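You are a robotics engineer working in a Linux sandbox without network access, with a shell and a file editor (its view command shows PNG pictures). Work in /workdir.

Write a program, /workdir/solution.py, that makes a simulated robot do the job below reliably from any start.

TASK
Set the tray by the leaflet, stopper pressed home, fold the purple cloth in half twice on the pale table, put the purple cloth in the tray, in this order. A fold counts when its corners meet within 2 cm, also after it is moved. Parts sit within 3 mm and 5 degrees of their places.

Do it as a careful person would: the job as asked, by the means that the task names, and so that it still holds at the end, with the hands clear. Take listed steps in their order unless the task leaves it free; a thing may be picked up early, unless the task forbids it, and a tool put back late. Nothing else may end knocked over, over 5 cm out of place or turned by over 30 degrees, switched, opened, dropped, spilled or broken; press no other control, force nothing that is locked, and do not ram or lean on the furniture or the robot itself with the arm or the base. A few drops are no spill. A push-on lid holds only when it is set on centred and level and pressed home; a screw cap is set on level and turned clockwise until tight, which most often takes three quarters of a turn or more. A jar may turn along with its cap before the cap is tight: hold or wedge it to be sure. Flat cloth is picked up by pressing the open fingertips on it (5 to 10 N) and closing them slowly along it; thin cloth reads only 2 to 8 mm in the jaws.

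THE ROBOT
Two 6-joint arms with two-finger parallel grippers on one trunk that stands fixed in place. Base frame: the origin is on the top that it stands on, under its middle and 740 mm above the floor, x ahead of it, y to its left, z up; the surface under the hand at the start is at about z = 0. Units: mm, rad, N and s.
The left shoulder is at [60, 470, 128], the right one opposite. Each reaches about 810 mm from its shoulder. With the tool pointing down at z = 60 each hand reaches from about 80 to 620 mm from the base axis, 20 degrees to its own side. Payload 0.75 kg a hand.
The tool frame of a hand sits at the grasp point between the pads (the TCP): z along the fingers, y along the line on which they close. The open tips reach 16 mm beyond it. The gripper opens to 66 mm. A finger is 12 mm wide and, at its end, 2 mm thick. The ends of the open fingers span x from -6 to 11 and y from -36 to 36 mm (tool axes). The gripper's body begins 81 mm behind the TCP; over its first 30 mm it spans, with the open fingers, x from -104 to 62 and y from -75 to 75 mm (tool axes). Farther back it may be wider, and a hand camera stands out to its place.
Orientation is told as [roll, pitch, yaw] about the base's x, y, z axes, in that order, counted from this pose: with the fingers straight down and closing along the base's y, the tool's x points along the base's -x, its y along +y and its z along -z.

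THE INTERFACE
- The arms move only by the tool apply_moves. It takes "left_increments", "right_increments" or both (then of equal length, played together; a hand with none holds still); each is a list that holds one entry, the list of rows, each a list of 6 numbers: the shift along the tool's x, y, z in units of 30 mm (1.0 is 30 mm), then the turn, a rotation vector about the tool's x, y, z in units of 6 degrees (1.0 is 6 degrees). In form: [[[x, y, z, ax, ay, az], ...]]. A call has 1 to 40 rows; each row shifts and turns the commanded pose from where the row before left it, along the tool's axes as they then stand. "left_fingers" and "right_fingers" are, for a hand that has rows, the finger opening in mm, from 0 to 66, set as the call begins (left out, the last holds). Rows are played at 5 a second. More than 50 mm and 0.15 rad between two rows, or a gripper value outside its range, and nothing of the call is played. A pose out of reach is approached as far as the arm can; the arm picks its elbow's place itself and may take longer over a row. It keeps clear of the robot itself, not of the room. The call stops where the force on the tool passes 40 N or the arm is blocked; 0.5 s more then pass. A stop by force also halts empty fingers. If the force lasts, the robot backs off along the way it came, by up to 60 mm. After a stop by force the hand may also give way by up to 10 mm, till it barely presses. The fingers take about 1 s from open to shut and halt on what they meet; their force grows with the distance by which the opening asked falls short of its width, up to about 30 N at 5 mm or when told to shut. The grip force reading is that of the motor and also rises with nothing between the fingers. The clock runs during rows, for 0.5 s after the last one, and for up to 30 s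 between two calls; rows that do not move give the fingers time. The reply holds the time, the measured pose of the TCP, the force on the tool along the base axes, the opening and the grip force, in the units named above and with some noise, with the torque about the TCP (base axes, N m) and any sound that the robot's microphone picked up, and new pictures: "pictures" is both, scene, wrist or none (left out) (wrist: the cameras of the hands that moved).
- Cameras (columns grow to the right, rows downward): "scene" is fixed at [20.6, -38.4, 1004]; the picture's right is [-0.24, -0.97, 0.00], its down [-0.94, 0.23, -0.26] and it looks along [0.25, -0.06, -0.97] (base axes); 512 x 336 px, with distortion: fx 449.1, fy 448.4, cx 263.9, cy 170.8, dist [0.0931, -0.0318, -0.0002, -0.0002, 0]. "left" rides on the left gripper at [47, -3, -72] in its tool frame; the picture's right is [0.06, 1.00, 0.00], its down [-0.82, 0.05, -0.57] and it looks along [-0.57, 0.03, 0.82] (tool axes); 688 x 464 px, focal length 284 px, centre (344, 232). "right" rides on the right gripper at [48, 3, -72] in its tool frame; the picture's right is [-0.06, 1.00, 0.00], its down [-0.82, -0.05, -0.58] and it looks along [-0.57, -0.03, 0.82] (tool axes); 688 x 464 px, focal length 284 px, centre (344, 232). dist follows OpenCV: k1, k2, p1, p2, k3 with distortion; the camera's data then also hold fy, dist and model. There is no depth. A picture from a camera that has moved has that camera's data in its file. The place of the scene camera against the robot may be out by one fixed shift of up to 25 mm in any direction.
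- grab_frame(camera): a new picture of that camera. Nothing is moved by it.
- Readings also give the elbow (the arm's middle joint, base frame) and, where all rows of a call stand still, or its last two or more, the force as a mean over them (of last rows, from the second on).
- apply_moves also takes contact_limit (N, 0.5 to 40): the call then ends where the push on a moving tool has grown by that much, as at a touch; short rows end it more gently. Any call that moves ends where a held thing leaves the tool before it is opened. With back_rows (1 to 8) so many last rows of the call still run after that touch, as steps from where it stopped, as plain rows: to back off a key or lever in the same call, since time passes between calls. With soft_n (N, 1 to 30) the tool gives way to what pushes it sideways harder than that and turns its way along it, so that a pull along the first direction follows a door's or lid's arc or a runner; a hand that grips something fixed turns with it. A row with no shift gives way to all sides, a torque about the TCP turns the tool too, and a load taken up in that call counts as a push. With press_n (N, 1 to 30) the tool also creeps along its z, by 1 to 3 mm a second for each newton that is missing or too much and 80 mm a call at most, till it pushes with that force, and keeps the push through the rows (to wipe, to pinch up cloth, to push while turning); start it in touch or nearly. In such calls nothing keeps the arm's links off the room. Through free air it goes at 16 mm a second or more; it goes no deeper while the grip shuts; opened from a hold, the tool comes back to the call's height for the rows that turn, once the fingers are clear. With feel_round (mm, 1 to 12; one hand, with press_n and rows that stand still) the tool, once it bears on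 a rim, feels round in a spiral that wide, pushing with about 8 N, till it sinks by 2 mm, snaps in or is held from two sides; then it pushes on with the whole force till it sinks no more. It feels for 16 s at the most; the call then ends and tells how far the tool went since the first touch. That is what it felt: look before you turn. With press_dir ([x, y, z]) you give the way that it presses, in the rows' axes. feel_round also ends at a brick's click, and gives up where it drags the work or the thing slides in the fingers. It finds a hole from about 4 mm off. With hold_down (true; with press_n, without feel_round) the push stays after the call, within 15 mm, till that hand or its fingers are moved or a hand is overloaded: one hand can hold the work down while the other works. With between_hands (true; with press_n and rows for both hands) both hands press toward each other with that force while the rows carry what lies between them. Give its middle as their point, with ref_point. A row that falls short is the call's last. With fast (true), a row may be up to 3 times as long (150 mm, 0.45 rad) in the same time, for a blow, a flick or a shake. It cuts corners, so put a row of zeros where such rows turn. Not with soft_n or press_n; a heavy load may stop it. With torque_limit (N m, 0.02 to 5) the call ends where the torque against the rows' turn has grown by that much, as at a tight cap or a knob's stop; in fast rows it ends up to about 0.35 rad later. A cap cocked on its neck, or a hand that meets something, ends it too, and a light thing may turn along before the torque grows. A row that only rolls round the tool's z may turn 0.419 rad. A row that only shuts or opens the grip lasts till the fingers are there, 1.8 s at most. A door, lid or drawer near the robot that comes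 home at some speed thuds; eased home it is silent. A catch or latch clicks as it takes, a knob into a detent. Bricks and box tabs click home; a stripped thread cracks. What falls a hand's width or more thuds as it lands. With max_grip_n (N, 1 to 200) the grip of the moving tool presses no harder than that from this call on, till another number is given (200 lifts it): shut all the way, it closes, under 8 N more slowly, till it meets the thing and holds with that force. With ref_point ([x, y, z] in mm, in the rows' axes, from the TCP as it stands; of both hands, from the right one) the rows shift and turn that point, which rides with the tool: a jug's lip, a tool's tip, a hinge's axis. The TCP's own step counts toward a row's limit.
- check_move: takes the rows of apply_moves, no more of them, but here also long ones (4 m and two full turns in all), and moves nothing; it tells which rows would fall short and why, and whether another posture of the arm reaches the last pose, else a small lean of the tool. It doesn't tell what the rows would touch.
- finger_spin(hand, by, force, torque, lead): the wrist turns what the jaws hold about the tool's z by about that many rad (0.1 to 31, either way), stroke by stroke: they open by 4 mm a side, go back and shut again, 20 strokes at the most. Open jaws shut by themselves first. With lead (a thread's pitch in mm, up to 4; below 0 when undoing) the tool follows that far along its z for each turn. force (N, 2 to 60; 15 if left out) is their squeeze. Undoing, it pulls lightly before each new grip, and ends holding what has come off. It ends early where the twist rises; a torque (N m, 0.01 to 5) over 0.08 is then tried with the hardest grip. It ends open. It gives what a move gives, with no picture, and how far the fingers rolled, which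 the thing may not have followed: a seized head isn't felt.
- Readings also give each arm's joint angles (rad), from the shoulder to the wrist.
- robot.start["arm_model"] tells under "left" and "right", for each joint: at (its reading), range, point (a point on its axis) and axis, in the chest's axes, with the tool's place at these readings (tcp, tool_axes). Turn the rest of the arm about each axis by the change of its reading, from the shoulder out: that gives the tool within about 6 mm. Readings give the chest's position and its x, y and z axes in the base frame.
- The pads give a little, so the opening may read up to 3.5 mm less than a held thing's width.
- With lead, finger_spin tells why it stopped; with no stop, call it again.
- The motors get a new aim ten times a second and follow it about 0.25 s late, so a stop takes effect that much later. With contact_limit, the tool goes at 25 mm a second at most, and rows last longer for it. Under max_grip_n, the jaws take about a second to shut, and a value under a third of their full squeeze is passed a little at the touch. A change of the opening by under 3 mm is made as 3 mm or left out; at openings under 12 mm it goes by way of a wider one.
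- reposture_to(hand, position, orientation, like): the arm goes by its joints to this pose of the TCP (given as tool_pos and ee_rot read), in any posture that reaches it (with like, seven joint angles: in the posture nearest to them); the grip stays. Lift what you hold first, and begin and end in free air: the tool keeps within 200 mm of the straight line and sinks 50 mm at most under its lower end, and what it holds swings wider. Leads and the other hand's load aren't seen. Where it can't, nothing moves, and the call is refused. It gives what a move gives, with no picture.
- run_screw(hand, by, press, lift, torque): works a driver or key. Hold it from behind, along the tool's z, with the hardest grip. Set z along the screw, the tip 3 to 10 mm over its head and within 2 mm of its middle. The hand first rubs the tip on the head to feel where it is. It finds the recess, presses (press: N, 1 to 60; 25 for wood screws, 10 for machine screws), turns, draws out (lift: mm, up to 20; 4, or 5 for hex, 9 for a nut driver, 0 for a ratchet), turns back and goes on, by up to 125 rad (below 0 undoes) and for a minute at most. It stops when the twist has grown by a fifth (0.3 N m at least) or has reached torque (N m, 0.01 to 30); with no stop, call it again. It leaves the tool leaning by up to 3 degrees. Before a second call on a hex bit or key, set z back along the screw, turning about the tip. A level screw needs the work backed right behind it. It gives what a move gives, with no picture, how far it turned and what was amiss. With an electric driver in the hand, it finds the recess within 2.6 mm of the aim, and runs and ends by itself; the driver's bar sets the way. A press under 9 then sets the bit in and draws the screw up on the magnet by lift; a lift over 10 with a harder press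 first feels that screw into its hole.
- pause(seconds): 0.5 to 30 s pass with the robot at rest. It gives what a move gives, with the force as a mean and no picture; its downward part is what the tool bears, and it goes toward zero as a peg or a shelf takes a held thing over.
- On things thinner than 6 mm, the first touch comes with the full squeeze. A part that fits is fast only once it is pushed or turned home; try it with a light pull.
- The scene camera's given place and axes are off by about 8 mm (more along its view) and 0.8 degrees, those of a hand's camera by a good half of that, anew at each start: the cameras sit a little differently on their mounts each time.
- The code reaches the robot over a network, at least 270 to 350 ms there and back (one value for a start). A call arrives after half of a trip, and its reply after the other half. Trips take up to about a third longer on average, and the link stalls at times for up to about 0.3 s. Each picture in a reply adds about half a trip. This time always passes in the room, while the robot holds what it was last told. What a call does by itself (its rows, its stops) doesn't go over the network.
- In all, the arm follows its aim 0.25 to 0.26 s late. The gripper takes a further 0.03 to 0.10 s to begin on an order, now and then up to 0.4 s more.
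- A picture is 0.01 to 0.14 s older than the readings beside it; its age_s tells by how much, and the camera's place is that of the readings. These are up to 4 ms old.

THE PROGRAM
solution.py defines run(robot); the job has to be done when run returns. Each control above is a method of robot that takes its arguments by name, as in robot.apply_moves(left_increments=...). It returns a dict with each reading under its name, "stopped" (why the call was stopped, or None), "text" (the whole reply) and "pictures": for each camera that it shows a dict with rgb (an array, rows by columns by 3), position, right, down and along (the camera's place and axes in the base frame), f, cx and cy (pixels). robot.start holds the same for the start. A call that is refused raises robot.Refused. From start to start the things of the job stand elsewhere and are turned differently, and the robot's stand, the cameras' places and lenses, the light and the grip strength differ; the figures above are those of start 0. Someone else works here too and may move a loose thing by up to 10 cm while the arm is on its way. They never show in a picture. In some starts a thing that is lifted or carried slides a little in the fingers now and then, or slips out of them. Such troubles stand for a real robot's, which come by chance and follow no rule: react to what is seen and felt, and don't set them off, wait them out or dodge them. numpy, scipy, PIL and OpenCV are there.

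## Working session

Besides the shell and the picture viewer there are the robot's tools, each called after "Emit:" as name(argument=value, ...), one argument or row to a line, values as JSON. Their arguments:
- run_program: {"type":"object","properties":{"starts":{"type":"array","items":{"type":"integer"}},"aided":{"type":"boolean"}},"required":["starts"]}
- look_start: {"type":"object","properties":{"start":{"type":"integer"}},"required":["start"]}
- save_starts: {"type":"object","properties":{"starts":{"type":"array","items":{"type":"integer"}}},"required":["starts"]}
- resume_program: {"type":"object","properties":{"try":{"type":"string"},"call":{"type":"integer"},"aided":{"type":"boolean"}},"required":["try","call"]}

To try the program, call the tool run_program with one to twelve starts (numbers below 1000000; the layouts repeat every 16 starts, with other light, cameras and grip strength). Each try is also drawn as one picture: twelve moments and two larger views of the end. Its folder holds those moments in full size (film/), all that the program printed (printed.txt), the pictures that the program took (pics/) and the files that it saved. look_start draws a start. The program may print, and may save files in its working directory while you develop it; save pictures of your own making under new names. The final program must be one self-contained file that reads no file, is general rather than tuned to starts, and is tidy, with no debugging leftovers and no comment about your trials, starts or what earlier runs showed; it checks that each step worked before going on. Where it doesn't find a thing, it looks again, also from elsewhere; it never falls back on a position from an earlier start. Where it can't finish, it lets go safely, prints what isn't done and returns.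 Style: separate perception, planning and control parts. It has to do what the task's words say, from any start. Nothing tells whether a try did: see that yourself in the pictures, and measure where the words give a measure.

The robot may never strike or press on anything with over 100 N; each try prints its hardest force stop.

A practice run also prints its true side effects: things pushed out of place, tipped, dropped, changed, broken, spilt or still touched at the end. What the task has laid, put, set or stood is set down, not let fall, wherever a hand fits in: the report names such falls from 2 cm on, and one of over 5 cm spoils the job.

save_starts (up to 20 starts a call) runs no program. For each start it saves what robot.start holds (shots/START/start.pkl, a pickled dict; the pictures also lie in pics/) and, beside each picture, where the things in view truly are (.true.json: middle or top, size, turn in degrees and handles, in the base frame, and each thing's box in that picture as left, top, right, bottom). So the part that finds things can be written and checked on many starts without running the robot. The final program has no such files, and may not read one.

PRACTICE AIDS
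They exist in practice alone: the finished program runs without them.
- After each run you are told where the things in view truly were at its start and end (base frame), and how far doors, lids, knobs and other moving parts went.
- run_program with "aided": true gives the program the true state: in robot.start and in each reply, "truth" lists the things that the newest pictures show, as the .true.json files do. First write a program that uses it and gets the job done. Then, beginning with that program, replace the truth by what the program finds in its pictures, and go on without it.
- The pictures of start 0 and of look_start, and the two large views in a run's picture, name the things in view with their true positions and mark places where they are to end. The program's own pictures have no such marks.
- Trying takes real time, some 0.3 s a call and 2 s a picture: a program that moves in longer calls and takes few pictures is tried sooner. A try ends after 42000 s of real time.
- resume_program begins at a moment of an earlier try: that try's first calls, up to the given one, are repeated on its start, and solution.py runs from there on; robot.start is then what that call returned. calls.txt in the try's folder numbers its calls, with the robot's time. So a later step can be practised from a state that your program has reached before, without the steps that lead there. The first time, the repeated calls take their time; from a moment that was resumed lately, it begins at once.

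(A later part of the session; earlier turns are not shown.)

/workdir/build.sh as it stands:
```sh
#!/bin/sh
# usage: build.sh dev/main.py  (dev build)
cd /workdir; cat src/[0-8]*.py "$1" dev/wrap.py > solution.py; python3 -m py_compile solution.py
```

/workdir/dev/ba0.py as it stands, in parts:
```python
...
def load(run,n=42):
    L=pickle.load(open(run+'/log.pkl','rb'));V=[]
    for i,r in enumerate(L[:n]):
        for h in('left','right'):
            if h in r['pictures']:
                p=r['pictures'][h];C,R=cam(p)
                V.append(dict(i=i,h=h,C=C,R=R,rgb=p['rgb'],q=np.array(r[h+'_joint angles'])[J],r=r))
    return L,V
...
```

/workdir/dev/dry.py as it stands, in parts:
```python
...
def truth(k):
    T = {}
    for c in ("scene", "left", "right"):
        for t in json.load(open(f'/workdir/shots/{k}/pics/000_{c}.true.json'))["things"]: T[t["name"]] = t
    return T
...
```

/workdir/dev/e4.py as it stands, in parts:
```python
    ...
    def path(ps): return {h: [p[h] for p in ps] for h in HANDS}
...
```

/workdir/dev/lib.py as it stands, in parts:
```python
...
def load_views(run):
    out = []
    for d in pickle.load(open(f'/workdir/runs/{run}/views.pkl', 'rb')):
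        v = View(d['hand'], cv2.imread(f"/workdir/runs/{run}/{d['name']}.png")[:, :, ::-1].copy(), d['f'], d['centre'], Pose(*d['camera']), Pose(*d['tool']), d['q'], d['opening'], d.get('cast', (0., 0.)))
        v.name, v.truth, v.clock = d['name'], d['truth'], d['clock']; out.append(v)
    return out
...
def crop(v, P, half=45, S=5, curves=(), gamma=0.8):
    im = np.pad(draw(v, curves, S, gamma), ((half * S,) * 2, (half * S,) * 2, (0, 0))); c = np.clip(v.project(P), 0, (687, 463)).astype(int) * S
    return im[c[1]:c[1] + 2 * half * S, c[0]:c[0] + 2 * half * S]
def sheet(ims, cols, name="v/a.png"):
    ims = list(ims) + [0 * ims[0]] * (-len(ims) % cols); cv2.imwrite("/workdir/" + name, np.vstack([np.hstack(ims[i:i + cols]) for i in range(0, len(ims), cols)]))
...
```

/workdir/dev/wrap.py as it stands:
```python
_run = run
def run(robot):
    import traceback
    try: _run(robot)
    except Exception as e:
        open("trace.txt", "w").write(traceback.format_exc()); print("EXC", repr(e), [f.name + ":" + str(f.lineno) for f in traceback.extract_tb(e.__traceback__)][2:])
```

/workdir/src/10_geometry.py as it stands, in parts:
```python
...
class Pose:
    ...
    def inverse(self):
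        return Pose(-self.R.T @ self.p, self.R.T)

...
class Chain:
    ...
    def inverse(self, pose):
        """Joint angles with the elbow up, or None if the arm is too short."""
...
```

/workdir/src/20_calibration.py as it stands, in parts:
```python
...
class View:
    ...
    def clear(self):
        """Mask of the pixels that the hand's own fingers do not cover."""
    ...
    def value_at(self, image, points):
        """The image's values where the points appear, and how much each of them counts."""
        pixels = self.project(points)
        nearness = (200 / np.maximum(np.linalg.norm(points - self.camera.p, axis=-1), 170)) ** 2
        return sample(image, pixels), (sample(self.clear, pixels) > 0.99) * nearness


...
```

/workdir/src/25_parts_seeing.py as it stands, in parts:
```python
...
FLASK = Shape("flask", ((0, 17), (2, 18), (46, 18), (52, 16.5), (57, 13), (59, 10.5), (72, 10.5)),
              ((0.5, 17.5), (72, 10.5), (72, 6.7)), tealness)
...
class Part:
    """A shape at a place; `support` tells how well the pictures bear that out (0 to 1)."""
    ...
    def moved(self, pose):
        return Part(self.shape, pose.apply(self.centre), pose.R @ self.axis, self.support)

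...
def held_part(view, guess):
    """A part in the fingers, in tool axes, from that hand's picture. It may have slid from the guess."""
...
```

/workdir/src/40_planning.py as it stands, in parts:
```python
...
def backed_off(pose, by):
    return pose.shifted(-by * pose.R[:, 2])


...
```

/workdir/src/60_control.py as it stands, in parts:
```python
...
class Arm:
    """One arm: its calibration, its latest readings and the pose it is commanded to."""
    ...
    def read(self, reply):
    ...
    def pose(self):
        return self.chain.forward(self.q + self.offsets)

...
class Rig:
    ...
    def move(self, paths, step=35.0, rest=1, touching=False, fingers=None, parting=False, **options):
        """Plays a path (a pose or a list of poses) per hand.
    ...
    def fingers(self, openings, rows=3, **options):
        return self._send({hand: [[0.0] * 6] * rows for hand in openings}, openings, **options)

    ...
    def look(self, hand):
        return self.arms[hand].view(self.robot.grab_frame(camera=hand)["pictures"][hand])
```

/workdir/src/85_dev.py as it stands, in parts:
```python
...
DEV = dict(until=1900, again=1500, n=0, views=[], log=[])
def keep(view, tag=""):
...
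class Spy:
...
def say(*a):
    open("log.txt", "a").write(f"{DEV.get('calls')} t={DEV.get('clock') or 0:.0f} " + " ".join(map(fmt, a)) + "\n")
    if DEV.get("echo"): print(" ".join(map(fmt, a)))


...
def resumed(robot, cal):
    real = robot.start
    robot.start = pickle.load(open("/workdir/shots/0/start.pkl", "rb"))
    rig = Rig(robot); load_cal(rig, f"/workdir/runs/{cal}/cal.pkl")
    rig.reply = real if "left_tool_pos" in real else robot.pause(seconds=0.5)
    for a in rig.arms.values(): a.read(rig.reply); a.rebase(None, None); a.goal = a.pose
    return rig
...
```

View /workdir/runs/064_start89/film.png

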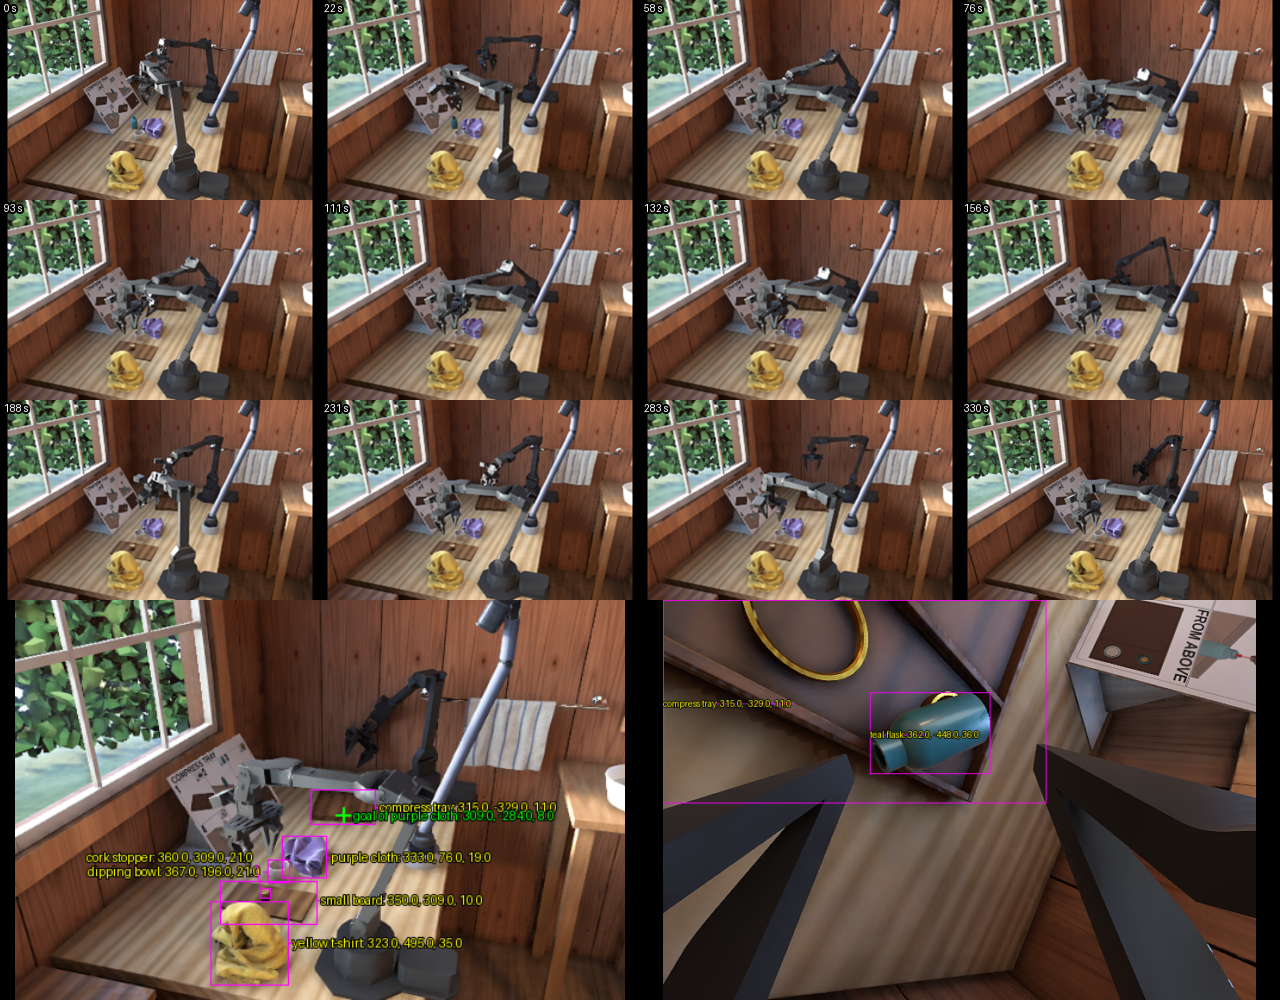

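```bash
cd /workdir && sed -n '15,22p;32,37p;60,76p' runs/064_start89/calls.txt | cut -c1-220; grep -n "Shape(" src/25*.py; ls runs/064_start89 | tr '\n' ' ' | cut -c1-1500; sed -n '33,48p' runs/064_start69/log.txt | cut -c1-220; grep -h " lowered" runs/0[456]*_start*/log.txt | awk '{print $6, $9}' | tr -d ']' | sort -n | tr '\n' ';'
```

```text
15 67.0 s apply_moves
16 68.2 s apply_moves
17 69.5 s apply_moves
18 70.8 s apply_moves
19 74.8 s apply_moves
20 76.0 s apply_moves
21 77.3 s apply_moves
22 78.6 s apply_moves
32 98.3 s apply_moves
33 99.6 s apply_moves
34 100.8 s apply_moves
35 104.0 s apply_moves
36 105.2 s apply_moves
37 106.5 s apply_moves
60 155.0 s apply_moves
61 156.5 s apply_moves
62 157.9 s apply_moves
63 159.2 s apply_moves
64 160.5 s apply_moves
65 161.7 s apply_moves
66 162.9 s apply_moves
67 164.6 s apply_moves
68 165.8 s apply_moves
69 167.1 s apply_moves
70 168.3 s apply_moves
71 169.6 s apply_moves
72 171.2 s apply_moves
73 171.6 s grab_frame
74 173.2 s apply_moves
75 174.4 s apply_moves
76 176.3 s apply_moves
72:FLASK = Shape("flask", ((0, 17), (2, 18), (46, 18), (52, 16.5), (57, 13), (59, 10.5), (72, 10.5)),
74:STOPPER = Shape("stopper", ((0, 6), (10, 6.5), (10.1, 12.5), (20.5, 12.5), (22, 11.2)),
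76:BOWL = Shape("bowl", ((0, 22), (7, 22), (12, 25.5), (22, 28), (42, 29)),
78:SMALL_RING = Shape("small ring", ((0, 22.4), (10, 22.4)), ((10, 22.4), (10, 19.0)), brassness)
79:LARGE_RING = Shape("large ring", ((0, 26.3), (7, 26.3)), ((7, 26.3), (7, 23.0)), brassness)
cal.pkl calls.txt d001_survey_left.png d002_survey_right.png d003_survey_left.png d004_survey_right.png d005_survey_left.png d006_survey_right.png d007_survey_left.png d008_survey_right.png d009_survey_left.png d010_survey_right.png d011_survey_left.png d012_survey_right.png d013_survey_left.png d014_survey_right.png d015_survey_left.png d016_survey_right.png d017_survey_left.png d018_survey_right.png d019_look_right.png d020_look_right.png d021_look_right.png d022_check_right.png d023_look_right.png d024_look_right.png d025_look_right.png d026_look_right.png d027_look_right.png d028_check_right.png d029_look_right.png d030_look_right.png d031_look_right.png d032_look_right.png d033_look_right.png d034_held_right.png d035_look_right.png d036_look_right.png d037_look_right.png d038_held_right.png d039_held_right.png d040_check_right.png d041_look_right.png d042_look_right.png d043_survey_left.png d044_survey_right.png d045_survey_left.png d046_survey_right.png d047_survey_left.png d048_survey_right.png d049_survey_left.png d050_survey_right.png d051_survey_left.png d052_survey_right.png d053_survey_left.png d054_survey_right.png d055_survey_left.png d056_survey_right.png d057_survey_left.png d058_survey_right.png d059_survey_left.png d060_survey_right.png d061_look_right.png d062_look_right.png d063_look_right.png d064_survey_left.png d065_survey_right.png d066_survey_left.png d067_survey_right.png d068_survey_left.png d069_survey_right.png d070_survey_left.png d071_survey_rig
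88 t=268 gripped [1.0 1.0 0.8] 23.4 33.1
89 t=269 held [0.7 0.2 -0.0] [-0.6 -0.0 0.0] 0.579
91 t=274 held [-0.8 0.0 1.6] [0.6 0.0 -0.0] 0.61
94 t=279 lowered [-0.3 0.2 -0.7] [-0.4 9.1 5.4] 23.4
95 t=279 pressedlook [0.7 0.0 -1.2] 0.606
101 t=290 check stopper [130 -40 11.2] tilt 0 sup 0.23 | err [-1.4 0.4 0.2] 0 [-238 483 -69]
111 t=324 found stopper [369 -492 21.3] tilt 63 sup 0.55 | err [238 -452 10.3] 0
111 t=324 found bowl [446 -67 19.7] tilt 1 sup 0.68 | err [-0.9 -2.2 -1.3] 0
111 t=324 plan stopper (right -2.16 25 False 1.24 [-0.1 -0.4 -0.9] [130 -100 12.3] 1.57)
115 t=361 seen right stopper [375 -494 18.5] tilt 77 sup 0.53 | err [244 -454 7.5] 0 last 0.119
125 t=396 found stopper [220 148 24.8] tilt 83 sup 0.22 | err [89 188 13.8] 0
125 t=396 found bowl [446 -67 19.3] tilt 0 sup 0.68 | err [-1.0 -2.5 -1.7] 0
142 t=475 found stopper [321 181 23.0] tilt 73 sup 0.34 | err [190 221 12.0] 0
142 t=475 found bowl [446 -67 19.9] tilt 1 sup 0.68 | err [-0.7 -1.8 -1.1] 0
142 t=475 plan stopper (left -2.71 25 False -0.209 [-0.4 0.1 -0.9] [130 -40 11.0] 0)
146 t=508 seen left stopper [303 184 10.3] tilt 49 sup 0.14 | err [172 224 -0.7] 0 last 0.0875
-6.1 35;-4.5 31;-4.3 18.8;-4.3 38;-4.1 13.4;-4.1 19.0;-3.9 35;-3.8 21.8;-3.6 13.1;-3.5 12.4;-3.3 12.0;-3.2 6.8;-3.1 11.8;-3.1 13.1;-3.0 14.7;-3.0 5.0;-3.0 8.1;-2.9 10.2;-2.8 11.2;-2.8 15.3;-2.8 6.2;-2.7 23.1;-2.6 12.7;-2.6 20.1;-2.6 23.7;-2.5 14.8;-2.4 10.9;-2.4 7.4;-2.3 12.8;-2.3 14.3;-2.3 2.3;-2.3 4.7;-2.3 8.8;-2.2 11.9;-2.2 21.5;-2.2 4.8;-2.1 13.4;-2.1 20.9;-2.1 22.1;-2.1 6.6;-2.1 7.8;-2.0 11.6;-2.0 11.9;-2.0 14.5;-2.0 15.9;-2.0 16.0;-2.0 3.7;-2.0 8.0;-2.0 8.3;-1.9 0.4;-1.9 12.2;-1.9 12.3;-1.9 15.1;-1.9 15.5;-1.9 18.5;-1.9 8.0;-1.8 1.8;-1.8 11.0;-1.8 11.9;-1.8 13.4;-1.8 14.7;-1.8 21.5;-1.8 21.9;-1.8 4.2;-1.8 4.7;-1.8 9.2;-1.8 9.5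;-1.7 1.8;-1.7 21.1;-1.7 3.1;-1.6 12.1;-1.6 15.7;-1.6 4.2;-1.6 7.0;-1.6 8.9;-1.5 10.7;-1.5 13.7;-1.4 10.9;-1.4 13.7;-1.4 15.0;-1.3 0.7;-1.3 10.5;-1.3 15.8;-1.3 16.7;-1.3 24.7;-1.3 5.8;-1.2 13.3;-1.2 14.0;-1.2 5.5;-1.1 13.2;-1.1 14.1;-1.1 9.5;-1.0 10.6;-1.0 11.0;-1.0 13.6;-1.0 18.5;-1.0 19.5;-1.0 21.1;-1.0 28.1;-0.9 12.3;-0.9 14.6;-0.9 17.9;-0.9 8.6;-0.8 5.0;-0.7 12.6;-0.7 13.3;-0.7 13.6;-0.7 5.4;-0.6 4.4;-0.5 12.1;-0.5 13.0;-0.5 2.1;-0.5 7.3;-0.5 7.9;-0.4 10.4;-0.4 10.9;-0.4 15.2;-0.4 3.9;-0.4 5.7;-0.4 6.8;-0.4 7.2;-0.3 10.3;-0.3 11.0;-0.3 11.8;-0.3 3.1;-0.3 6.3;-0.3 9.2;-0.3 9.9;-0.2 11.6;-0.2 12.3;-0.2 13.4;-0.2 13.8;-0.1 15.9;-0.1 4.9;-0.0 10.1;-0.0 15.4;-0.0 6.6;-0.0 7.4;-0.0 8.9;0.0 10.1;0.0 3.4;0.1 9.9;0.2 13.1;0.2 16.1;0.2 17.1;0.2 3.2;0.2 35;0.2 9.1;0.3 15.1;0.3 26.0;0.3 7.2;0.3 7.3;0.3 8.2;0.4 13.7;0.5 10.3;0.5 5.8;0.5 7.2;0.6 15.4;0.6 3.7;0.6 5.4;0.6 8.6;0.6 8.9;0.7 13.5;0.7 7.2;0.7 8.3;0.8 18.6;0.9 13.3;0.9 16.3;0.9 4.2;0.9 7.4;1.0 12.7;1.0 13.7;1.0 14.1;1.0 14.9;1.0 15.0;1.1 10.5;1.1 11.1;1.1 15.3;1.1 2.9;1.1 23.7;1.1 5.6;1.2 1.5;1.2 12.0;1.2 12.7;1.2 21.1;1.3 15.9;1.3 21.3;1.3 7.0;1.4 10.2;1.4 12.7;1.4 16.0;1.5 18.3;1.5 8.7;1.6 10.4;1.6 10.5;1.6 2.1;1.7 12.2;1.7 13.5;1.7 19.1;1.7 21.0;1.8 12.1;1.8 13.9;1.9 10.8;1.9 11.8;1.9 13.3;1.9 26.4;1.9 6.0;2.0 13.2;2.0 9.4;2.1 12.3;2.1 21.6;2.1 24.5;2.1 29.4;2.3 12.1;2.3 33;2.3 4.2;2.4 27.4;2.5 18.6;2.6 15.7;2.6 2.7;2.6 31;2.6 9.5;2.7 13.3;2.7 3.2;2.8 14.6;2.8 15.9;2.9 26.6;3.1 31;3.2 32;3.3 25.5;3.5 29.5;3.8 31;4.7 10.4;
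```

```bash
cd /workdir && cat > dev/i4.py <<'EOF'
exec(open('/workdir/dev/lib.py').read())
ims=[]
vs=load_views('064_start89')
for v in vs:
    if 35<=int(v.name[1:4])<=41 and v.name[1:4] not in('035','036'): ims.append(crop(v,np.array([372,-424,25.]),60,2))
vs=[v for v in load_views('064_start69')[:120] if 280<v.clock<324]
P=np.array([131,-40,11.]); vs=[v for v in vs if v.value_at(v.clear.astype(float),P[None])[1][0]>0]
print([v.name for v in vs])
for v in vs[:5]: ims.append(crop(v,P,40,3,gamma=1))
sheet(ims,5)
EOF
python3 dev/i4.py; sed -n 1,260p src/25_parts_seeing.py
```

```text
['d063_check_left', 'd064_look_left', 'd065_look_left', 'd068_survey_left', 'd069_survey_right', 'd070_survey_left', 'd071_survey_right', 'd076_survey_left']
# =============================================================================
# Perception: the round parts, the tray, the board and the leaflet
# =============================================================================

TABLE_AREA = (30.0, 600.0, -600.0, 440.0)       # x from, x to, y from, y to
BOARD_TOP = TRAY_FLOOR = 8.0


def ramp(value, low, high):
    return np.clip((value - low) / (high - low), 0, 1)


def tealness(view):
    return ramp(view.tints[0], -0.05, -0.25) * ramp(view.tints[2], 20, 40)


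def whiteness(view):
    red, blue, light = view.tints
    tint = np.hypot(red - 0.02, blue + 0.02)
    return ramp(tint, 0.22, 0.08) * ramp(light, 50, 110)


def corkness(view):
    red, blue, light = view.tints
    warmth = np.log(light * (1 - np.exp(np.minimum(blue - red, 0))) + 15) - 1.5 * np.clip(blue, -0.7, 0)
    return ramp(warmth - cv2.blur(warmth, (91, 91)), -0.2, 0.7) * ramp(red, 0.05, 0.15)


def brassness(view):
    return ramp(view.tints[1], -0.35, -0.7)


@dataclass(frozen=True, eq=False)
class Shape:
    """A body of revolution: its outline and its sharp edges as (height, radius)."""
    name: str
    profile: tuple
    circles: tuple
    likeness: object
    side_tilts: tuple = (np.pi / 2,)    # tilts of the axis when it lies on its side

    @property
    def height(self):
        return self.profile[-1][0]

    @property
    def radius(self):
        return max(r for _, r in self.profile)

    def radius_at(self, heights):
        return np.interp(heights, *np.transpose(self.profile), left=-1, right=-1)

    def edge_points(self, eye):
        """The points and tangents of all edges that show from `eye`, in the shape's own axes."""
        angles = np.linspace(0, 2 * np.pi, 32, endpoint=False)
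        points = [at_level(r * along(angles), h) for h, r in self.circles]
        tangents = [at_level(along(angles + np.pi / 2), 0)] * len(self.circles)
        h = np.arange(1.5, self.height, 3.0)
        r, slope = self.radius_at(h), self.radius_at(h + 0.5) - self.radius_at(h - 0.5)
        cosine = (r + slope * (eye[2] - h)) / max(np.hypot(*eye[:2]), 1e-3)
        shows = np.abs(cosine) < 0.98
        for side in (-1, 1):
            outward = along(heading(eye) + side * np.arccos(cosine[shows]))
            points.append(np.c_[outward * r[shows, None], h[shows]])
            tangents.append(at_level(outward * slope[shows, None], 1))
        points, tangents = np.concatenate(points), unit(np.concatenate(tangents))
        sight = points + np.array([2, 5, 9, 14, 20, 28, 40])[:, None, None] * unit(eye - points)
        hidden = np.hypot(sight[..., 0], sight[..., 1]) < self.radius_at(sight[..., 2]) - 0.4
        return points[~hidden.any(0)], tangents[~hidden.any(0)]


FLASK = Shape("flask", ((0, 17), (2, 18), (46, 18), (52, 16.5), (57, 13), (59, 10.5), (72, 10.5)),
              ((0.5, 17.5), (72, 10.5), (72, 6.7)), tealness)
STOPPER = Shape("stopper", ((0, 6), (10, 6.5), (10.1, 12.5), (20.5, 12.5), (22, 11.2)),
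                ((0, 6), (10.1, 12.5), (20.5, 12.5), (22, 11.2)), corkness, (np.pi / 2, 1.0))
BOWL = Shape("bowl", ((0, 22), (7, 22), (12, 25.5), (22, 28), (42, 29)),
             ((0, 22), (42, 29.1), (42, 26.3)), whiteness, (1.45,))
SMALL_RING = Shape("small ring", ((0, 22.4), (10, 22.4)), ((10, 22.4), (10, 19.0)), brassness)
LARGE_RING = Shape("large ring", ((0, 26.3), (7, 26.3)), ((7, 26.3), (7, 23.0)), brassness)
RINGS = {SMALL_RING: (102, 55), LARGE_RING: (102, -42)}      # places in the tray's own axes
SEATS = {FLASK: SMALL_RING, STOPPER: FLASK, BOWL: LARGE_RING}


@dataclass
class Part:
    """A shape at a place; `support` tells how well the pictures bear that out (0 to 1)."""
    shape: Shape
    centre: np.ndarray
    axis: np.ndarray = field(default_factory=UP.copy)
    support: float = 0.0

    @classmethod
    def resting(cls, shape, xy, level, axis=UP):
        part = cls(shape, at(xy, 0), np.array(axis, float))
        return part.moved(Pose(UP * (level - part.lowest), np.eye(3)))

    def point(self, height):
        return self.centre + (height - self.shape.height / 2) * self.axis

    @property
    def foot(self):
        return self.point(0)

    @property
    def top(self):
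        return self.point(self.shape.height)

    @property
    def lowest(self):
        return self.surface()[:, 2].min()

    @property
    def tilt(self):
        return angle_between(self.axis, UP)

    @property
    def frame(self):
        return Pose(self.foot, swing(UP, self.axis))

    def moved(self, pose):
        return Part(self.shape, pose.apply(self.centre), pose.R @ self.axis, self.support)

    def surface(self):
        angles = np.linspace(0, 2 * np.pi, 12, endpoint=False)
        return self.frame.apply(np.concatenate([at_level(r * along(angles), h)
                                                for h, r in self.shape.profile]))

    def distance(self, points):
        """Roughly how far points are from the part's surface."""
        local = self.frame.inverse().apply(points)
        height = np.clip(local[..., 2], 0, self.shape.height)
        aside = np.hypot(local[..., 0], local[..., 1]) - self.shape.radius_at(height)
        beyond = np.abs(local[..., 2] - height)
        return np.where(aside > 0, np.hypot(aside, beyond), np.where(beyond > 0, beyond, aside))


def nearest_views(views, point, count=4):
    weights = np.array([view.value_at(view.clear, point[None])[1][0] for view in views])
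    return [views[k] for k in np.argsort(-weights)[:count] if weights[k] > 0]


def edge_rater(views, part, blur=0.0):
    """A function that rates small moves (shift and turn) of a part by the edges in the views."""
    frame, sightings = part.frame, []
    for view in views:
        points, tangents = part.shape.edge_points(frame.inverse().apply(view.camera.p))
        points, tangents = frame.apply(points), tangents @ frame.R.T
        weights = view.value_at(view.clear, points)[1]
        tx, ty = unit(view.project(points + tangents) - view.project(points)).T
        edges = cv2.GaussianBlur(view.edges, (0, 0), blur) if blur else view.edges
        sightings.append((view, edges, points, np.c_[ty * ty, -2 * tx * ty, tx * tx], weights))
    total = sum(sighting[-1].sum() for sighting in sightings) + 5

    def rate(moves):
        score = np.zeros(len(moves))
        for view, edges, points, across, weights in sightings:
            moved = points + moves[:, None, :3] + np.cross(moves[:, None, 3:], points - part.centre)
            strength = np.sqrt(np.maximum((sample(edges, view.project(moved)) * across).sum(-1), 0))
            score += strength / (strength + 0.08) @ weights
        return score / total

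    return rate


def fit_part(views, part, freedom, reach=2.0):
    """Fits a part to the views' edges. It may move along the rows of `freedom` (shift, turn)."""
    for blur, step in ((1.5, reach / 2), (0.0, 0.4)):
        rate = edge_rater(views, part, blur)
        amounts, support = climb(lambda rows: rate(rows @ freedom), np.zeros(len(freedom)),
                                 [step] * len(freedom), 3)
        move = amounts @ freedom
        part = Part(part.shape, part.centre + move[:3], turn(move[3:]) @ part.axis, support)
    return part


def free_moves(part):
    """All five ways in which a round part can move, each scaled to about 1 mm."""
    return np.vstack([np.eye(6)[:3], np.c_[np.zeros((2, 3)), part.frame.R[:, :2].T / 28]])


LEVEL_MOVES = np.eye(6)[:2]


def best_shift(views, part, reach):
    """The part, shifted sideways to where the edges fit it best."""
    steps = np.arange(-reach, reach + 0.1, 2.0)
    moves = np.pad(lattice(steps, steps), ((0, 0), (0, 4)))
    scores = edge_rater(views, part, 1.0 if reach > 8 else 0.0)(moves)
    return Part(part.shape, part.centre + moves[np.argmax(scores), :3], part.axis, scores.max())


def refit_upright(views, part, reach=8):
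    """A part that stands in a known seat, fitted anew: it can only have shifted sideways."""
    fits = [fit_part(views, best_shift(views, Part(part.shape, part.centre + rise * UP), reach),
                     LEVEL_MOVES) for rise in (-3, -1.5, 0, 1.5, 3)]
    part = max(fits, key=lambda fit: fit.support)
    if part.shape not in RINGS:
        part.support *= ramp(colour_match(views, part), 0.0, 0.4)
    return part


def refit(views, part, reach=8):
    """A part that is known to be near a place, fitted anew. One that stands is set plumb."""
    guesses = [part] + [replace(part, axis=-part.axis)] * (part.tilt > 1)
    part = max((fit_part(views, best_shift(views, guess, reach), free_moves(guess), 3.0)
                for guess in guesses), key=lambda fit: fit.support)
    plumb = fit_part(views, Part(part.shape, part.centre), np.eye(6)[:3], 1.5)
    doubtful = 0.35 if part.shape is STOPPER and part.foot[2] < 5 else 0.16
    if part.tilt < 0.05 or part.tilt < doubtful and plumb.support > part.support - 0.05:
        part = plumb
    part.support *= ramp(colour_match(views, part), 0.0, 0.4)
    return replace(part, centre=part.centre - min(part.lowest, 0) * UP)


def held_part(view, guess):
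    """A part in the fingers, in tool axes, from that hand's picture. It may have slid from the guess."""
    x, y, z = view.tool.R.T
    part = guess.moved(view.tool)
    freedom = np.array([[*x, 0, 0, 0], [*z, 0, 0, 0], [*y / 2, 0, 0, 0], [0, 0, 0, *y / 28]])
    best = fit_part([view], part, freedom, 4.0)
    if best.support < (0.48 if part.shape is STOPPER else 0.58):
        slides = lattice(np.linspace(-0.16, 0.16, 17), np.linspace(-0.12, 0.36, 25)) * part.shape.height
        shifts, slid = slides @ freedom[:2], []
        for tilt in np.linspace(-0.6, 0.6, 13):
            tilted = replace(part, axis=turn(tilt * y) @ part.axis)
            scores = edge_rater([view], tilted, 1.5)(shifts)
            slid.append(replace(tilted, centre=part.centre + shifts[np.argmax(scores), :3], support=scores.max()))
        slid = [fit_part([view], guess, freedom) for guess in sorted(slid, key=lambda fit: fit.support)[-3:]]
        best = max(slid + [best], key=lambda fit: fit.support + 0.07 * (fit is best))
    return best.moved(view.tool.inverse())


def colour_spots(views, shape, room):
    """The places where the views agree on a patch of the shape's colour, and how well."""
    xs, ys = np.arange(*TABLE_AREA[:2], 5.0), np.arange(*TABLE_AREA[2:], 5.0)
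    images = [shape.likeness(view) for view in views]
    best = np.zeros((len(xs), len(ys)))
    around = (shape.radius / 5 + shape.height / 11) * along(np.linspace(0, 2 * np.pi, 12, endpoint=False))
    for z in (0.6 * shape.radius, shape.height - 4, shape.height + 6):
        points = at_level(lattice(xs, ys), z)
        votes = vote(views, images, points).reshape(best.shape)
        filled = ndimage.grey_closing(votes, 3)
        filled, votes = (cv2.GaussianBlur(image, (0, 0), shape.radius / 15) for image in (filled, votes))
        surround = np.max([ndimage.shift(votes, step, order=1, mode="nearest") for step in around], 0)
        best = np.maximum(best, (filled - surround) * room.may_hold(points).reshape(best.shape))
    peaks = np.argwhere((best == ndimage.maximum_filter(best, 7)) & (best > 0.02))
    return [(np.array([xs[i], ys[j]]), best[i, j] / best.max()) for i, j in peaks]


def colour_match(views, part):
    heights = np.linspace(0.5, 0.85, 12) * part.shape.height
    inside = np.c_[0.6 * part.shape.radius_at(heights)[:, None] * along(2.4 * np.arange(12)), heights]
    return float(vote(views, [part.shape.likeness(view) for view in views], part.frame.apply(inside)).mean())


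def fit_any_way(views, shape, spot, level):
    """The best fit of a part near a spot: standing, lying or upside down."""
    def merit(part):
        return part.support * (1.05 if part.tilt < 0.4 else 1)
```

View /workdir/v/a.png

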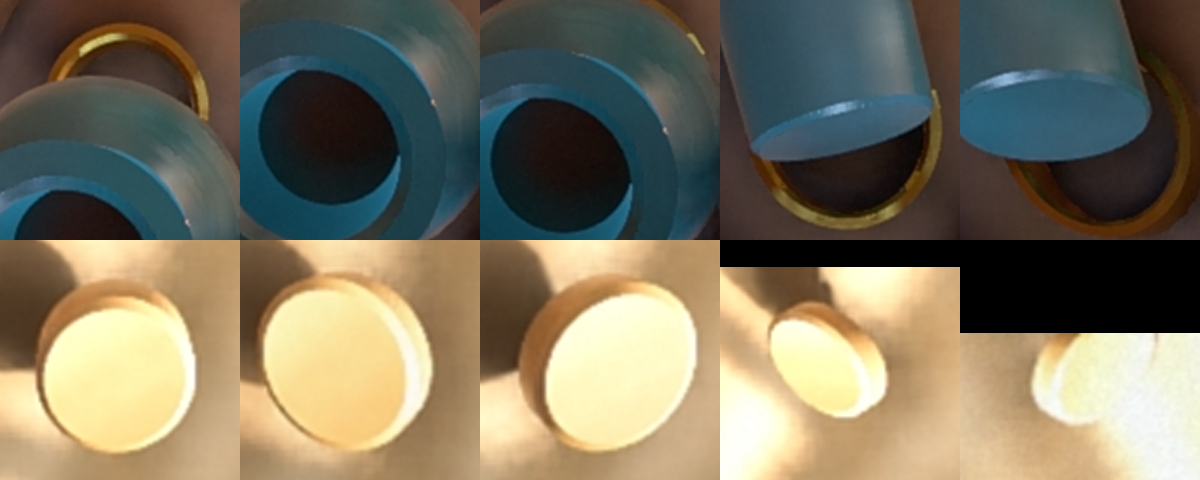

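```bash
cd /workdir && sed -n 260,300p src/25_parts_seeing.py; cat > dev/i5.py <<'EOF'
exec(open('/workdir/dev/lib.py').read())
import re
# per homeward lowering: believed height over the seat when it bore, force, and the calibration's z error there
for d in sorted(glob.glob('runs/0[456]*_start*')):
    if not os.path.exists(d+'/log.txt'): continue
    L=open(d+'/log.txt').read().split('\n'); seat=None; out=[]
    for k,l in enumerate(L):
        w=l.split()
        if len(w)<3: continue
        br=[[float(x) for x in b.split()] for b in re.findall(r'\[([-\d. ]+)\]',l)]
        if w[2]=='seat': seat=(w[3],br[0][2],br[-1][2])
        if w[2]=='plan': seat=None
        if w[2]=='lowered' and seat and seat[0]!='flask':
            ch=next((x for x in L[k:k+4] if ' check ' in x),''); e=re.findall(r'err \[([-\d. ]+)\] (\d+)',ch)
            out.append(f"{seat[0][0]} seatz {seat[1]-(13 if seat[0]=='small' else 11.5):+.1f} h {br[0][2]:+.1f} F {br[1][2]:.0f} e {e[0][0].split()[2] if e else ''}/{e[0][1] if e else ''}")
    if out: print(d[5:],' | '.join(out))
for v in load_views('064_start89'):
    if 'held' in v.name:
        t=v.truth['teal flask']; g=Part(FLASK,np.array(t['centre'],float)+(-7,-1,-3)).moved(v.tool.inverse()); p=held_part(v,g).moved(v.tool); print(v.name,p.centre,t['centre'],t['tilt'],p.support,np.degrees(p.tilt))
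EOF
python3 dev/i5.py
```

```text
    axes = [UP, -UP] + [at(np.sin(tilt) * along(angle), np.cos(tilt)) for tilt in shape.side_tilts
                        for angle in np.linspace(0, 2 * np.pi, 20, endpoint=False)]
    guesses = [best_shift(views, Part.resting(shape, spot, level + rise, axis), 10 + shape.height / 6)
               for axis, rise in [(UP, 4), (UP, 9 - 1.5 * level)] + [(axis, 1) for axis in axes]]
    fits = [fit_part(views, guess, free_moves(guess), 3.0)
            for guess in [max(guesses[:3], key=merit)] + sorted(guesses[3:], key=merit)[-4:]]
    for part in fits:
        part.support *= ramp(colour_match(views, part), 0.0, 0.4) * ramp(part.lowest, -12, -3)
    return max(fits, key=merit)


def find_part(views, shape, room, ghosts=(), last=None):
    """The likeliest part of a shape on the table, or None.

    `ghosts` are places found empty, and `last` is where a hand has last had the part.
    """
    spots = [(spot, 0.7 + 0.3 * strength + (0 if last is None else 0.4 * ramp(dist(spot, last), 250, 80)))
             for spot, strength in colour_spots(views, shape, room)
             if all(dist(spot, ghost[:2]) > 20 for ghost in ghosts)]
    best, best_merit = None, 0.0
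    for spot, weight in sorted(spots, key=lambda spot: -spot[1])[:8]:
        if best_merit > 0.72 * weight:
            break
        part = fit_any_way(nearest_views(views, at(spot, shape.radius)), shape, spot, room.level(spot))
        if part.support * weight > best_merit and all(dist(part.centre, ghost) > 25 for ghost in ghosts):
            best, best_merit = part, part.support * weight
    return best


@dataclass
class Slab:
    """A flat rectangular thing on the table."""
    size: tuple
    centre: np.ndarray
    yaw: float
    support: float = 0.0

    def point(self, u, v):
        return self.centre + u * along(self.yaw) + v * along(self.yaw + np.pi / 2)

041_start16 s seatz +1.5 h -3.6 F 13 e -0.5/0 | l seatz +1.5 h -1.9 F 15 e -0.5/0
041_start18 s seatz -1.5 h -0.4 F 11 e -2.2/0 | l seatz +0.0 h -1.8 F 22 e -1.8/0
041_start19 s seatz -1.5 h -1.1 F 13 e -3.0/0
041_start24 s seatz +1.5 h -0.7 F 14 e 1.2/0 | l seatz +0.0 h +2.9 F 27 e 1.6/0
041_start27 s seatz +1.5 h -1.1 F 14 e -0.5/0 | l seatz +1.5 h -1.8 F 22 e 0.3/0
041_start28 s seatz +1.5 h +4.7 F 10 e / | s seatz +1.5 h -4.1 F 19 e -0.4/0 | l seatz -3.0 h +2.1 F 22 e -0.1/0
042_start32 s seatz +0.0 h -0.7 F 13 e -1.1/0 | l seatz +1.5 h -2.0 F 12 e -0.7/0
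042_start34 s seatz +0.0 h -2.0 F 16 e -1.7/0 | l seatz +0.0 h +0.8 F 19 e -1.2/0
042_start35 s seatz -1.5 h -2.4 F 11 e -3.0/0 | l seatz -1.5 h -1.0 F 21 e -2.4/0
042_start37 s seatz +0.0 h -3.1 F 13 e -2.4/0 | l seatz +0.0 h -1.3 F 25 e -1.4/0
042_start40 s seatz +1.5 h +1.9 F 12 e 1.3/0 | l seatz -3.0 h +3.1 F 31 e 2.0/0
042_start43 s seatz +1.5 h -3.3 F 12 e -1.3/0 | l seatz +1.5 h -2.3 F 14 e -0.8/0
042_start44 s seatz +1.5 h -2.9 F 10 e -0.9/0 | l seatz -3.0 h +1.7 F 19 e -0.8/0
042_start47 s seatz +0.0 h -2.0 F 8 e -1.8/0 | l seatz -3.0 h +1.9 F 26 e -0.9/0
048_start33 s seatz +1.5 h -1.0 F 11 e 0.5/0 | l seatz +1.5 h -0.2 F 12 e 0.9/0
048_start36 s seatz +1.5 h -1.9 F 12 e 0.4/0
048_start38 s seatz +0.0 h -6.1 F 35 e -2.7/15
048_start39 s seatz -1.5 h -4.3 F 38 e -2.4/0
048_start41 s seatz +0.0 h +3.8 F 31 e 4.2/71 | s seatz -1.5 h -1.8 F 11 e -2.4/0 | l seatz +0.0 h -3.0 F 15 e -1.9/0
048_start42 s seatz +0.0 h -4.5 F 31 e -1.1/0 | l seatz -1.5 h +1.3 F 21 e -0.7/0
048_start45 s seatz -1.5 h -1.0 F 18 e -2.7/0
048_start46 s seatz +3.0 h -2.8 F 11 e 0.4/0 | l seatz +1.5 h -1.0 F 20 e 0.6/0
048_start48 s seatz +0.0 h -1.9 F 16 e -1.2/0 | l seatz +0.0 h -1.7 F 21 e -1.3/0
048_start53 s seatz -1.5 h -1.6 F 12 e -2.8/0 | l seatz -3.0 h +3.5 F 30 e -1.4/0
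056_start33 s seatz +1.5 h -1.5 F 11 e 0.4/0 | l seatz +1.5 h -0.9 F 18 e 0.9/0
056_start36 s seatz +1.5 h -2.2 F 12 e -0.3/0 | l seatz -1.5 h +0.5 F 7 e / | l seatz -1.5 h +1.7 F 21 e 0.1/0
056_start38 s seatz +1.5 h -1.3 F 10 e -0.3/0
056_start39 s seatz -1.5 h -2.0 F 12 e -2.7/0 | l seatz -3.0 h +1.1 F 24 e -1.8/0
056_start41 s seatz -1.5 h -2.2 F 5 e -3.4/0 | l seatz -3.0 h -1.0 F 28 e -2.7/0
056_start42 s seatz +1.5 h -2.3 F 13 e -0.3/0 | l seatz -1.5 h +3.3 F 26 e -0.0/0
056_start45 s seatz +0.0 h -1.3 F 17 e -1.6/0 | l seatz +0.0 h -0.0 F 10 e -0.0/0
056_start46 s seatz +1.5 h -3.9 F 35 e 0.3/0
059_start38 s seatz +1.5 h -0.9 F 12 e -0.5/0 | l seatz +1.5 h -2.2 F 22 e -0.1/0
059_start46 s seatz +1.5 h -2.1 F 13 e 0.7/0 | l seatz +1.5 h -2.1 F 21 e -0.4/0
059_start64 s seatz +1.5 h -3.0 F 8 e -0.6/0 | l seatz -3.0 h +2.1 F 29 e -0.4/0
059_start66 s seatz +1.5 h -2.6 F 20 e -0.2/0 | l seatz -3.0 h +2.4 F 27 e -0.1/0
059_start67 s seatz -1.5 h -1.9 F 12 e -3.2/0 | l seatz +0.0 h -1.9 F 18 e -1.3/0
059_start69 s seatz -1.5 h +0.2 F 35 e -3.0/69
059_start72 s seatz +1.5 h -4.3 F 19 e 4.0/114 | s seatz +1.5 h -0.2 F 12 e 0.7/0 | l seatz +3.0 h -2.1 F 22 e 1.2/0
059_start75 s seatz -1.5 h -1.0 F 14 e -1.5/0 | l seatz +0.0 h +1.0 F 15 e / | l seatz -1.5 h +0.5 F 10 e / | l seatz +1.5 h -2.6 F 24 e -0.6/0
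064_start69 s seatz +0.0 h -0.1 F 16 e -1.3/0
064_start81 s seatz +0.0 h -0.4 F 7 e -0.5/0 | l seatz +0.0 h +0.4 F 14 e 0.1/0
064_start84 s seatz +1.5 h -2.0 F 16 e -0.3/0 | l seatz +0.0 h -0.2 F 13 e -0.3/0
064_start87 s seatz -1.5 h -1.4 F 15 e -2.2/0 | l seatz -3.0 h +2.1 F 24 e -1.7/0
064_start89 s seatz -1.5 h +2.3 F 33 e 0.0/97
064_start90 s seatz +0.0 h -1.2 F 14 e -0.5/0 | l seatz -1.5 h +1.2 F 21 e -0.5/0
064_start92 s seatz +3.0 h -4.1 F 13 e -0.2/0 | l seatz +1.5 h -1.6 F 16 e 0.6/0
064_start95 s seatz -1.5 h -2.7 F 23 e -3.6/0 | l seatz +1.5 h -3.8 F 22 e -2.3/0
d034_held_right [431.7  84.2  48.1] [439.0, 87.0, 53.0] 0 0.6355040402196984 1.6370209856818216
d038_held_right [ 370.1 -423.1   58.1] [375.0, -425.0, 61.0] 1 0.6614972220255109 6.9573426188072895
d039_held_right [ 370.4 -425.8   56.8] [379.0, -423.0, 60.0] 1 0.7033955673825816 0.0
```

```bash
cd /workdir && cat > dev/y1.py <<'EOF'
def run(robot):
    robot = Spy(robot); DEV["echo"] = True
    rig = resumed(robot, "064_start89"); arm = rig.arms["right"]
    def tell(tag):
        v = keep(rig.look("right"), tag); t = DEV["truth"]
        say(tag, t["teal flask"]["centre"], t["teal flask"]["tilt"], t["compress tray"]["centre"], t["compress tray"]["yaw"], arm.tips, arm.opening, arm.force, arm.pose.R[:, 1])
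    tell("pressed")
    rig.fingers({"right": arm.opening + 8}, rows=2); tell("open8")
    rig.fingers({"right": 56}, rows=1); tell("open")
    for k in range(3): rig.move({"right": backed_off(arm.pose, 18)}, step=15); tell("back")
EOF
./build.sh dev/y1.py
```

```text
(no output)
```

Emit:
resume_program(
  try="064_start89",
  call=72,
  aided=true,
)

```text
start 89: the program ran to its end; ended at 182 s after 11 calls; force stops 0; side effects: none; picture: runs/065_start89/film.png
truly, at the start (base frame, mm): compress tray middle [312.0, -330.0, 11.0], turned -82.0 degrees; teal flask middle [440.0, 89.0, 36.0], turned -48.0 degrees; dipping bowl middle [367.0, 196.0, 21.0], turned 93.0 degrees; cork stopper middle [360.0, 309.0, 21.0], turned -90.0 degrees; purple cloth middle [333.0, 76.0, 19.0], its own corners [[352.0, 116.0, 1.0], [363.0, -17.0, 1.0], [349.0, 108.0, 25.0], [283.0, 172.0, 2.0]], 22% lying open; pale table top [335.0, -10.0, 0.0], turned -90.0 degrees; tray top [306.0, -286.0, 8.0], turned -82.0 degrees; small board middle [350.0, 309.0, 10.0], turned -90.0 degrees; leaflet middle [617.0, -13.0, 133.0], turned -93.0 degrees; yellow t-shirt middle [323.0, 495.0, 35.0], its own corners (two of the hem, then the upper outer ends) [[262.0, 493.0, 2.0], [320.0, 498.0, 1.0], [357.0, 402.0, 1.0], [280.0, 566.0, 1.0]], the middle of its top edge [407.0, 481.0, 2.0], 19% lying open
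truly, at the end (base frame, mm): compress tray middle [315.0, -329.0, 11.0], turned -81.0 degrees; teal flask middle [362.0, -448.0, 36.0], turned 147.0 degrees; dipping bowl middle [367.0, 196.0, 21.0], turned 93.0 degrees; cork stopper middle [360.0, 309.0, 21.0], turned -90.0 degrees; purple cloth middle [333.0, 76.0, 19.0], its own corners [[352.0, 116.0, 1.0], [363.0, -17.0, 1.0], [349.0, 108.0, 25.0], [283.0, 172.0, 2.0]], 22% lying open; pale table top [335.0, -10.0, 0.0], turned -90.0 degrees; tray top [309.0, -284.0, 8.0], turned -81.0 degrees; yellow t-shirt middle [323.0, 495.0, 35.0], its own corners (two of the hem, then the upper outer ends) [[262.0, 493.0, 2.0], [320.0, 498.0, 1.0], [357.0, 402.0, 1.0], [280.0, 566.0, 1.0]], the middle of its top edge [407.0, 481.0, 2.0], 19% lying open; small board middle [350.0, 309.0, 10.0], turned -90.0 degrees; leaflet middle [617.0, -13.0, 133.0], turned -93.0 degrees
pressed (377 -426 52) 17 (315 -329 11) -81 [370 -427 36] 34.7 [-7.8 -5.2 33] [-0.7 0.7 -0.0]
open8 (362 -448 36) 97 (315 -329 11) -81 [371 -421 23.4] 42.7 [-1.6 -1.0 7.9] [-0.7 0.7 0.0]
open (362 -448 36) 97 (315 -329 11) -81 [371 -421 23.4] 55.8 [-0.7 -0.1 2.4] [-0.7 0.7 0.0]
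back (362 -448 36) 97 (315 -329 11) -81 [375 -410 31] 55.8 [-5.2 -1.4 -0.7] [-0.7 0.7 0.0]
back (362 -448 36) 97 (315 -329 11) -81 [379 -406 49] 55.8 [-0.4 0.4 -4.7] [-0.7 0.7 0.0]
back (362 -448 36) 97 (315 -329 11) -81 [384 -402 66] 55.8 [-0.2 -1.0 -3.4] [-0.7 0.7 0.0]
```

```bash
cd /workdir && cat > dev/y1.py <<'EOF'
def run(robot):
    print(robot.start["text"][:700], robot.start["stopped"])
EOF
./build.sh dev/y1.py; python3 - <<'EOF'
import json,glob
for k in (9,4):
    for t in json.load(open(glob.glob(f'/workdir/shots/{k}/pics/*scene*.true.json')[0])):
        if isinstance(t,dict) and 'table' in t.get('name',''): print(t)
EOF
grep -n "class Chain" -A45 src/10_geometry.py | head -70
```

```text
116:class Chain:
117-    """Kinematics of one arm, built from the robot's own description of it."""
118-
119-    JOINTS = [0, 1, 3, 4, 5, 6]
120-
121-    def __init__(self, model, chest):
122-        readings = np.array(model["at"])[self.JOINTS]
123-        axes = unit(np.array(model["axis"])[self.JOINTS])
124-        points = np.array(model["point"])[self.JOINTS] + chest
125-        frame, self.axes, self.points = Pose(np.zeros(3), np.eye(3)), [], []
126-        for reading, axis, point in zip(readings, axes, points):
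127-            self.axes.append(np.round(frame.R @ axis))
128-            self.points.append(frame.apply(point))
129-            frame = frame @ self._hinge(axis, point, -reading)
130-        self.tcp = frame.apply(np.array(model["tcp"]) + chest)
131-        self.signs = np.sum(self.axes, axis=1)
132-        self.limits = np.array(model["range"])[self.JOINTS]
133-        self.shoulder = self.points[1]
134-
135-    @staticmethod
136-    def _hinge(axis, point, angle):
137-        rotation = turn(axis * angle)
138-        return Pose(point - rotation @ point, rotation)
139-
140-    def links(self, q):
141-        """The tool's pose, and the axis and a point of each joint."""
142-        frame, axes, points = Pose(np.zeros(3), np.eye(3)), [], []
143-        for angle, axis, point in zip(q, self.axes, self.points):
144-            axes.append(frame.R @ axis)
145-            points.append(frame.apply(point))
146-            frame = frame @ self._hinge(axis, point, angle)
147-        return Pose(frame.apply(self.tcp), frame.R), np.array(axes), np.array(points)
148-
149-    def forward(self, q):
150-        return self.links(q)[0]
151-
152-    def inverse(self, pose):
153-        """Joint angles with the elbow up, or None if the arm is too short."""
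154-        shoulder, elbow, wrist = self.points[1], self.points[2], self.points[4]
155-        goal = pose.p - pose.R[:, 2] * (self.tcp[2] - wrist[2]) - shoulder
156-        upper, fore = elbow - shoulder, wrist - elbow
157-        a, b = np.linalg.norm(upper), np.linalg.norm(fore)
158-        cosine = (goal @ goal - a * a - b * b) / (2 * a * b)
159-        if abs(cosine) > 1:
160-            return None
161-        bend, kink = np.arccos(cosine), np.arctan2(upper[0], upper[2])
```

Emit:
resume_program(
  try="064_start89",
  call=19,
  aided=true,
)

```text
start 89: the program ran to its end; ended at 75 s after 0 calls; force stops 0; side effects: none; picture: runs/066_start89/film.png
truly, at the start (base frame, mm): compress tray middle [312.0, -330.0, 11.0], turned -82.0 degrees; teal flask middle [440.0, 89.0, 36.0], turned -48.0 degrees; dipping bowl middle [367.0, 196.0, 21.0], turned 93.0 degrees; cork stopper middle [360.0, 309.0, 21.0], turned -90.0 degrees; purple cloth middle [333.0, 76.0, 19.0], its own corners [[352.0, 116.0, 1.0], [363.0, -17.0, 1.0], [349.0, 108.0, 25.0], [283.0, 172.0, 2.0]], 22% lying open; pale table top [335.0, -10.0, 0.0], turned -90.0 degrees; tray top [306.0, -286.0, 8.0], turned -82.0 degrees; small board middle [350.0, 309.0, 10.0], turned -90.0 degrees; leaflet middle [617.0, -13.0, 133.0], turned -93.0 degrees; yellow t-shirt middle [323.0, 495.0, 35.0], its own corners (two of the hem, then the upper outer ends) [[262.0, 493.0, 2.0], [320.0, 498.0, 1.0], [357.0, 402.0, 1.0], [280.0, 566.0, 1.0]], the middle of its top edge [407.0, 481.0, 2.0], 19% lying open
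truly, at the end (base frame, mm): compress tray middle [312.0, -330.0, 11.0], turned -82.0 degrees; teal flask middle [440.0, 89.0, 36.0], turned -48.0 degrees; dipping bowl middle [367.0, 196.0, 21.0], turned 93.0 degrees; cork stopper middle [360.0, 309.0, 21.0], turned -90.0 degrees; purple cloth middle [333.0, 76.0, 19.0], its own corners [[352.0, 116.0, 1.0], [363.0, -17.0, 1.0], [349.0, 108.0, 25.0], [283.0, 172.0, 2.0]], 22% lying open; pale table top [335.0, -10.0, 0.0], turned -90.0 degrees; tray top [306.0, -286.0, 8.0], turned -82.0 degrees; yellow t-shirt middle [323.0, 495.0, 35.0], its own corners (two of the hem, then the upper outer ends) [[262.0, 493.0, 2.0], [320.0, 498.0, 1.0], [357.0, 402.0, 1.0], [280.0, 566.0, 1.0]], the middle of its top edge [407.0, 481.0, 2.0], 19% lying open; leaflet middle [617.0, -13.0, 133.0], turned -93.0 degrees; small board middle [350.0, 309.0, 10.0], turned -90.0 degrees
clock: 74.8
left_tool_pos: [315.4, 434.6, 216.5]
left_ee_rot: [0.042, -0.007, -0.318]
left_wrist_force: [5.2, -1.1, 1.7]
left_ft_torque: [0.0, -0.17, 0.02]
left_opening: 66.0
left_finger_force: 0.1
left_joint angles: [0.169, -0.342, 0.0, 1.96, -0.04, 1.51, -0.147]
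left_elbow: [16.2, 477.0, 431.0]
right_tool_pos: [430.2, 89.2, 42.1]
right_ee_rot: [-0.049, 0.426, -2.396]
right_wrist_force: [-8.6, -12.7, -0.4]
right_ft_torque: [-0.1, 0.03, -0.04]
right_opening: 55.9
right_finger_force: 0.2
right_joint angles: [1.004, 1.035, 0.0, 0.559, -0.066, 1.124, -2.878]
right_elbow: [215.1, -227.0, 230.3]
right joints allow a turn about the tool's z of: [5.934, -0.175]
chest position: [-0.1, -0.0, 128.1]
c None
```

```bash
cd /workdir && cat > dev/y1.py <<'EOF'
def run(robot):
    s = robot.start; print(s["text"].split("chest axes")[1][60:], s["right_tool_pos"], s["right_joint angles"], s["right_wrist_force"])
EOF
./build.sh dev/y1.py; python3 - <<'EOF'
import json,glob
d=json.load(open(glob.glob(f'/workdir/shots/9/pics/*scene*.true.json')[0]))
d=d if isinstance(d,list) else [x for v in d.values() if isinstance(v,list) for x in v]
print([t for t in d if isinstance(t,dict) and 'table' in t.get('name','')])
exec(open('/workdir/dev/lib.py').read())
a=Arm('right',pickle.load(open("/workdir/shots/0/start.pkl","rb"))); print(a.chain.points,a.chain.tcp,a.chain.limits)
EOF
```

```text
[{'name': 'pale table', 'top': [335.0, -10.0, 0.0], 'size': [1250.0, 810.0], 'yaw': -90.0}]
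[array([  60. , -470.1,   79.7]), array([  60. , -470.1,  127.7]), array([ 119.6, -470.1,  427.8]), array([ 119.6, -470.1,  627.8]), array([ 119.5, -470.1,  727.8]), array([ 119.6, -470.1,  832.6])] [ 119.5 -470.1  927.6] [[-3.1  3.1]
 [-1.8  1.2]
 [ 0.   3.1]
 [-3.1  3.1]
 [-1.8  2.2]
 [-3.1  3.1]]
```

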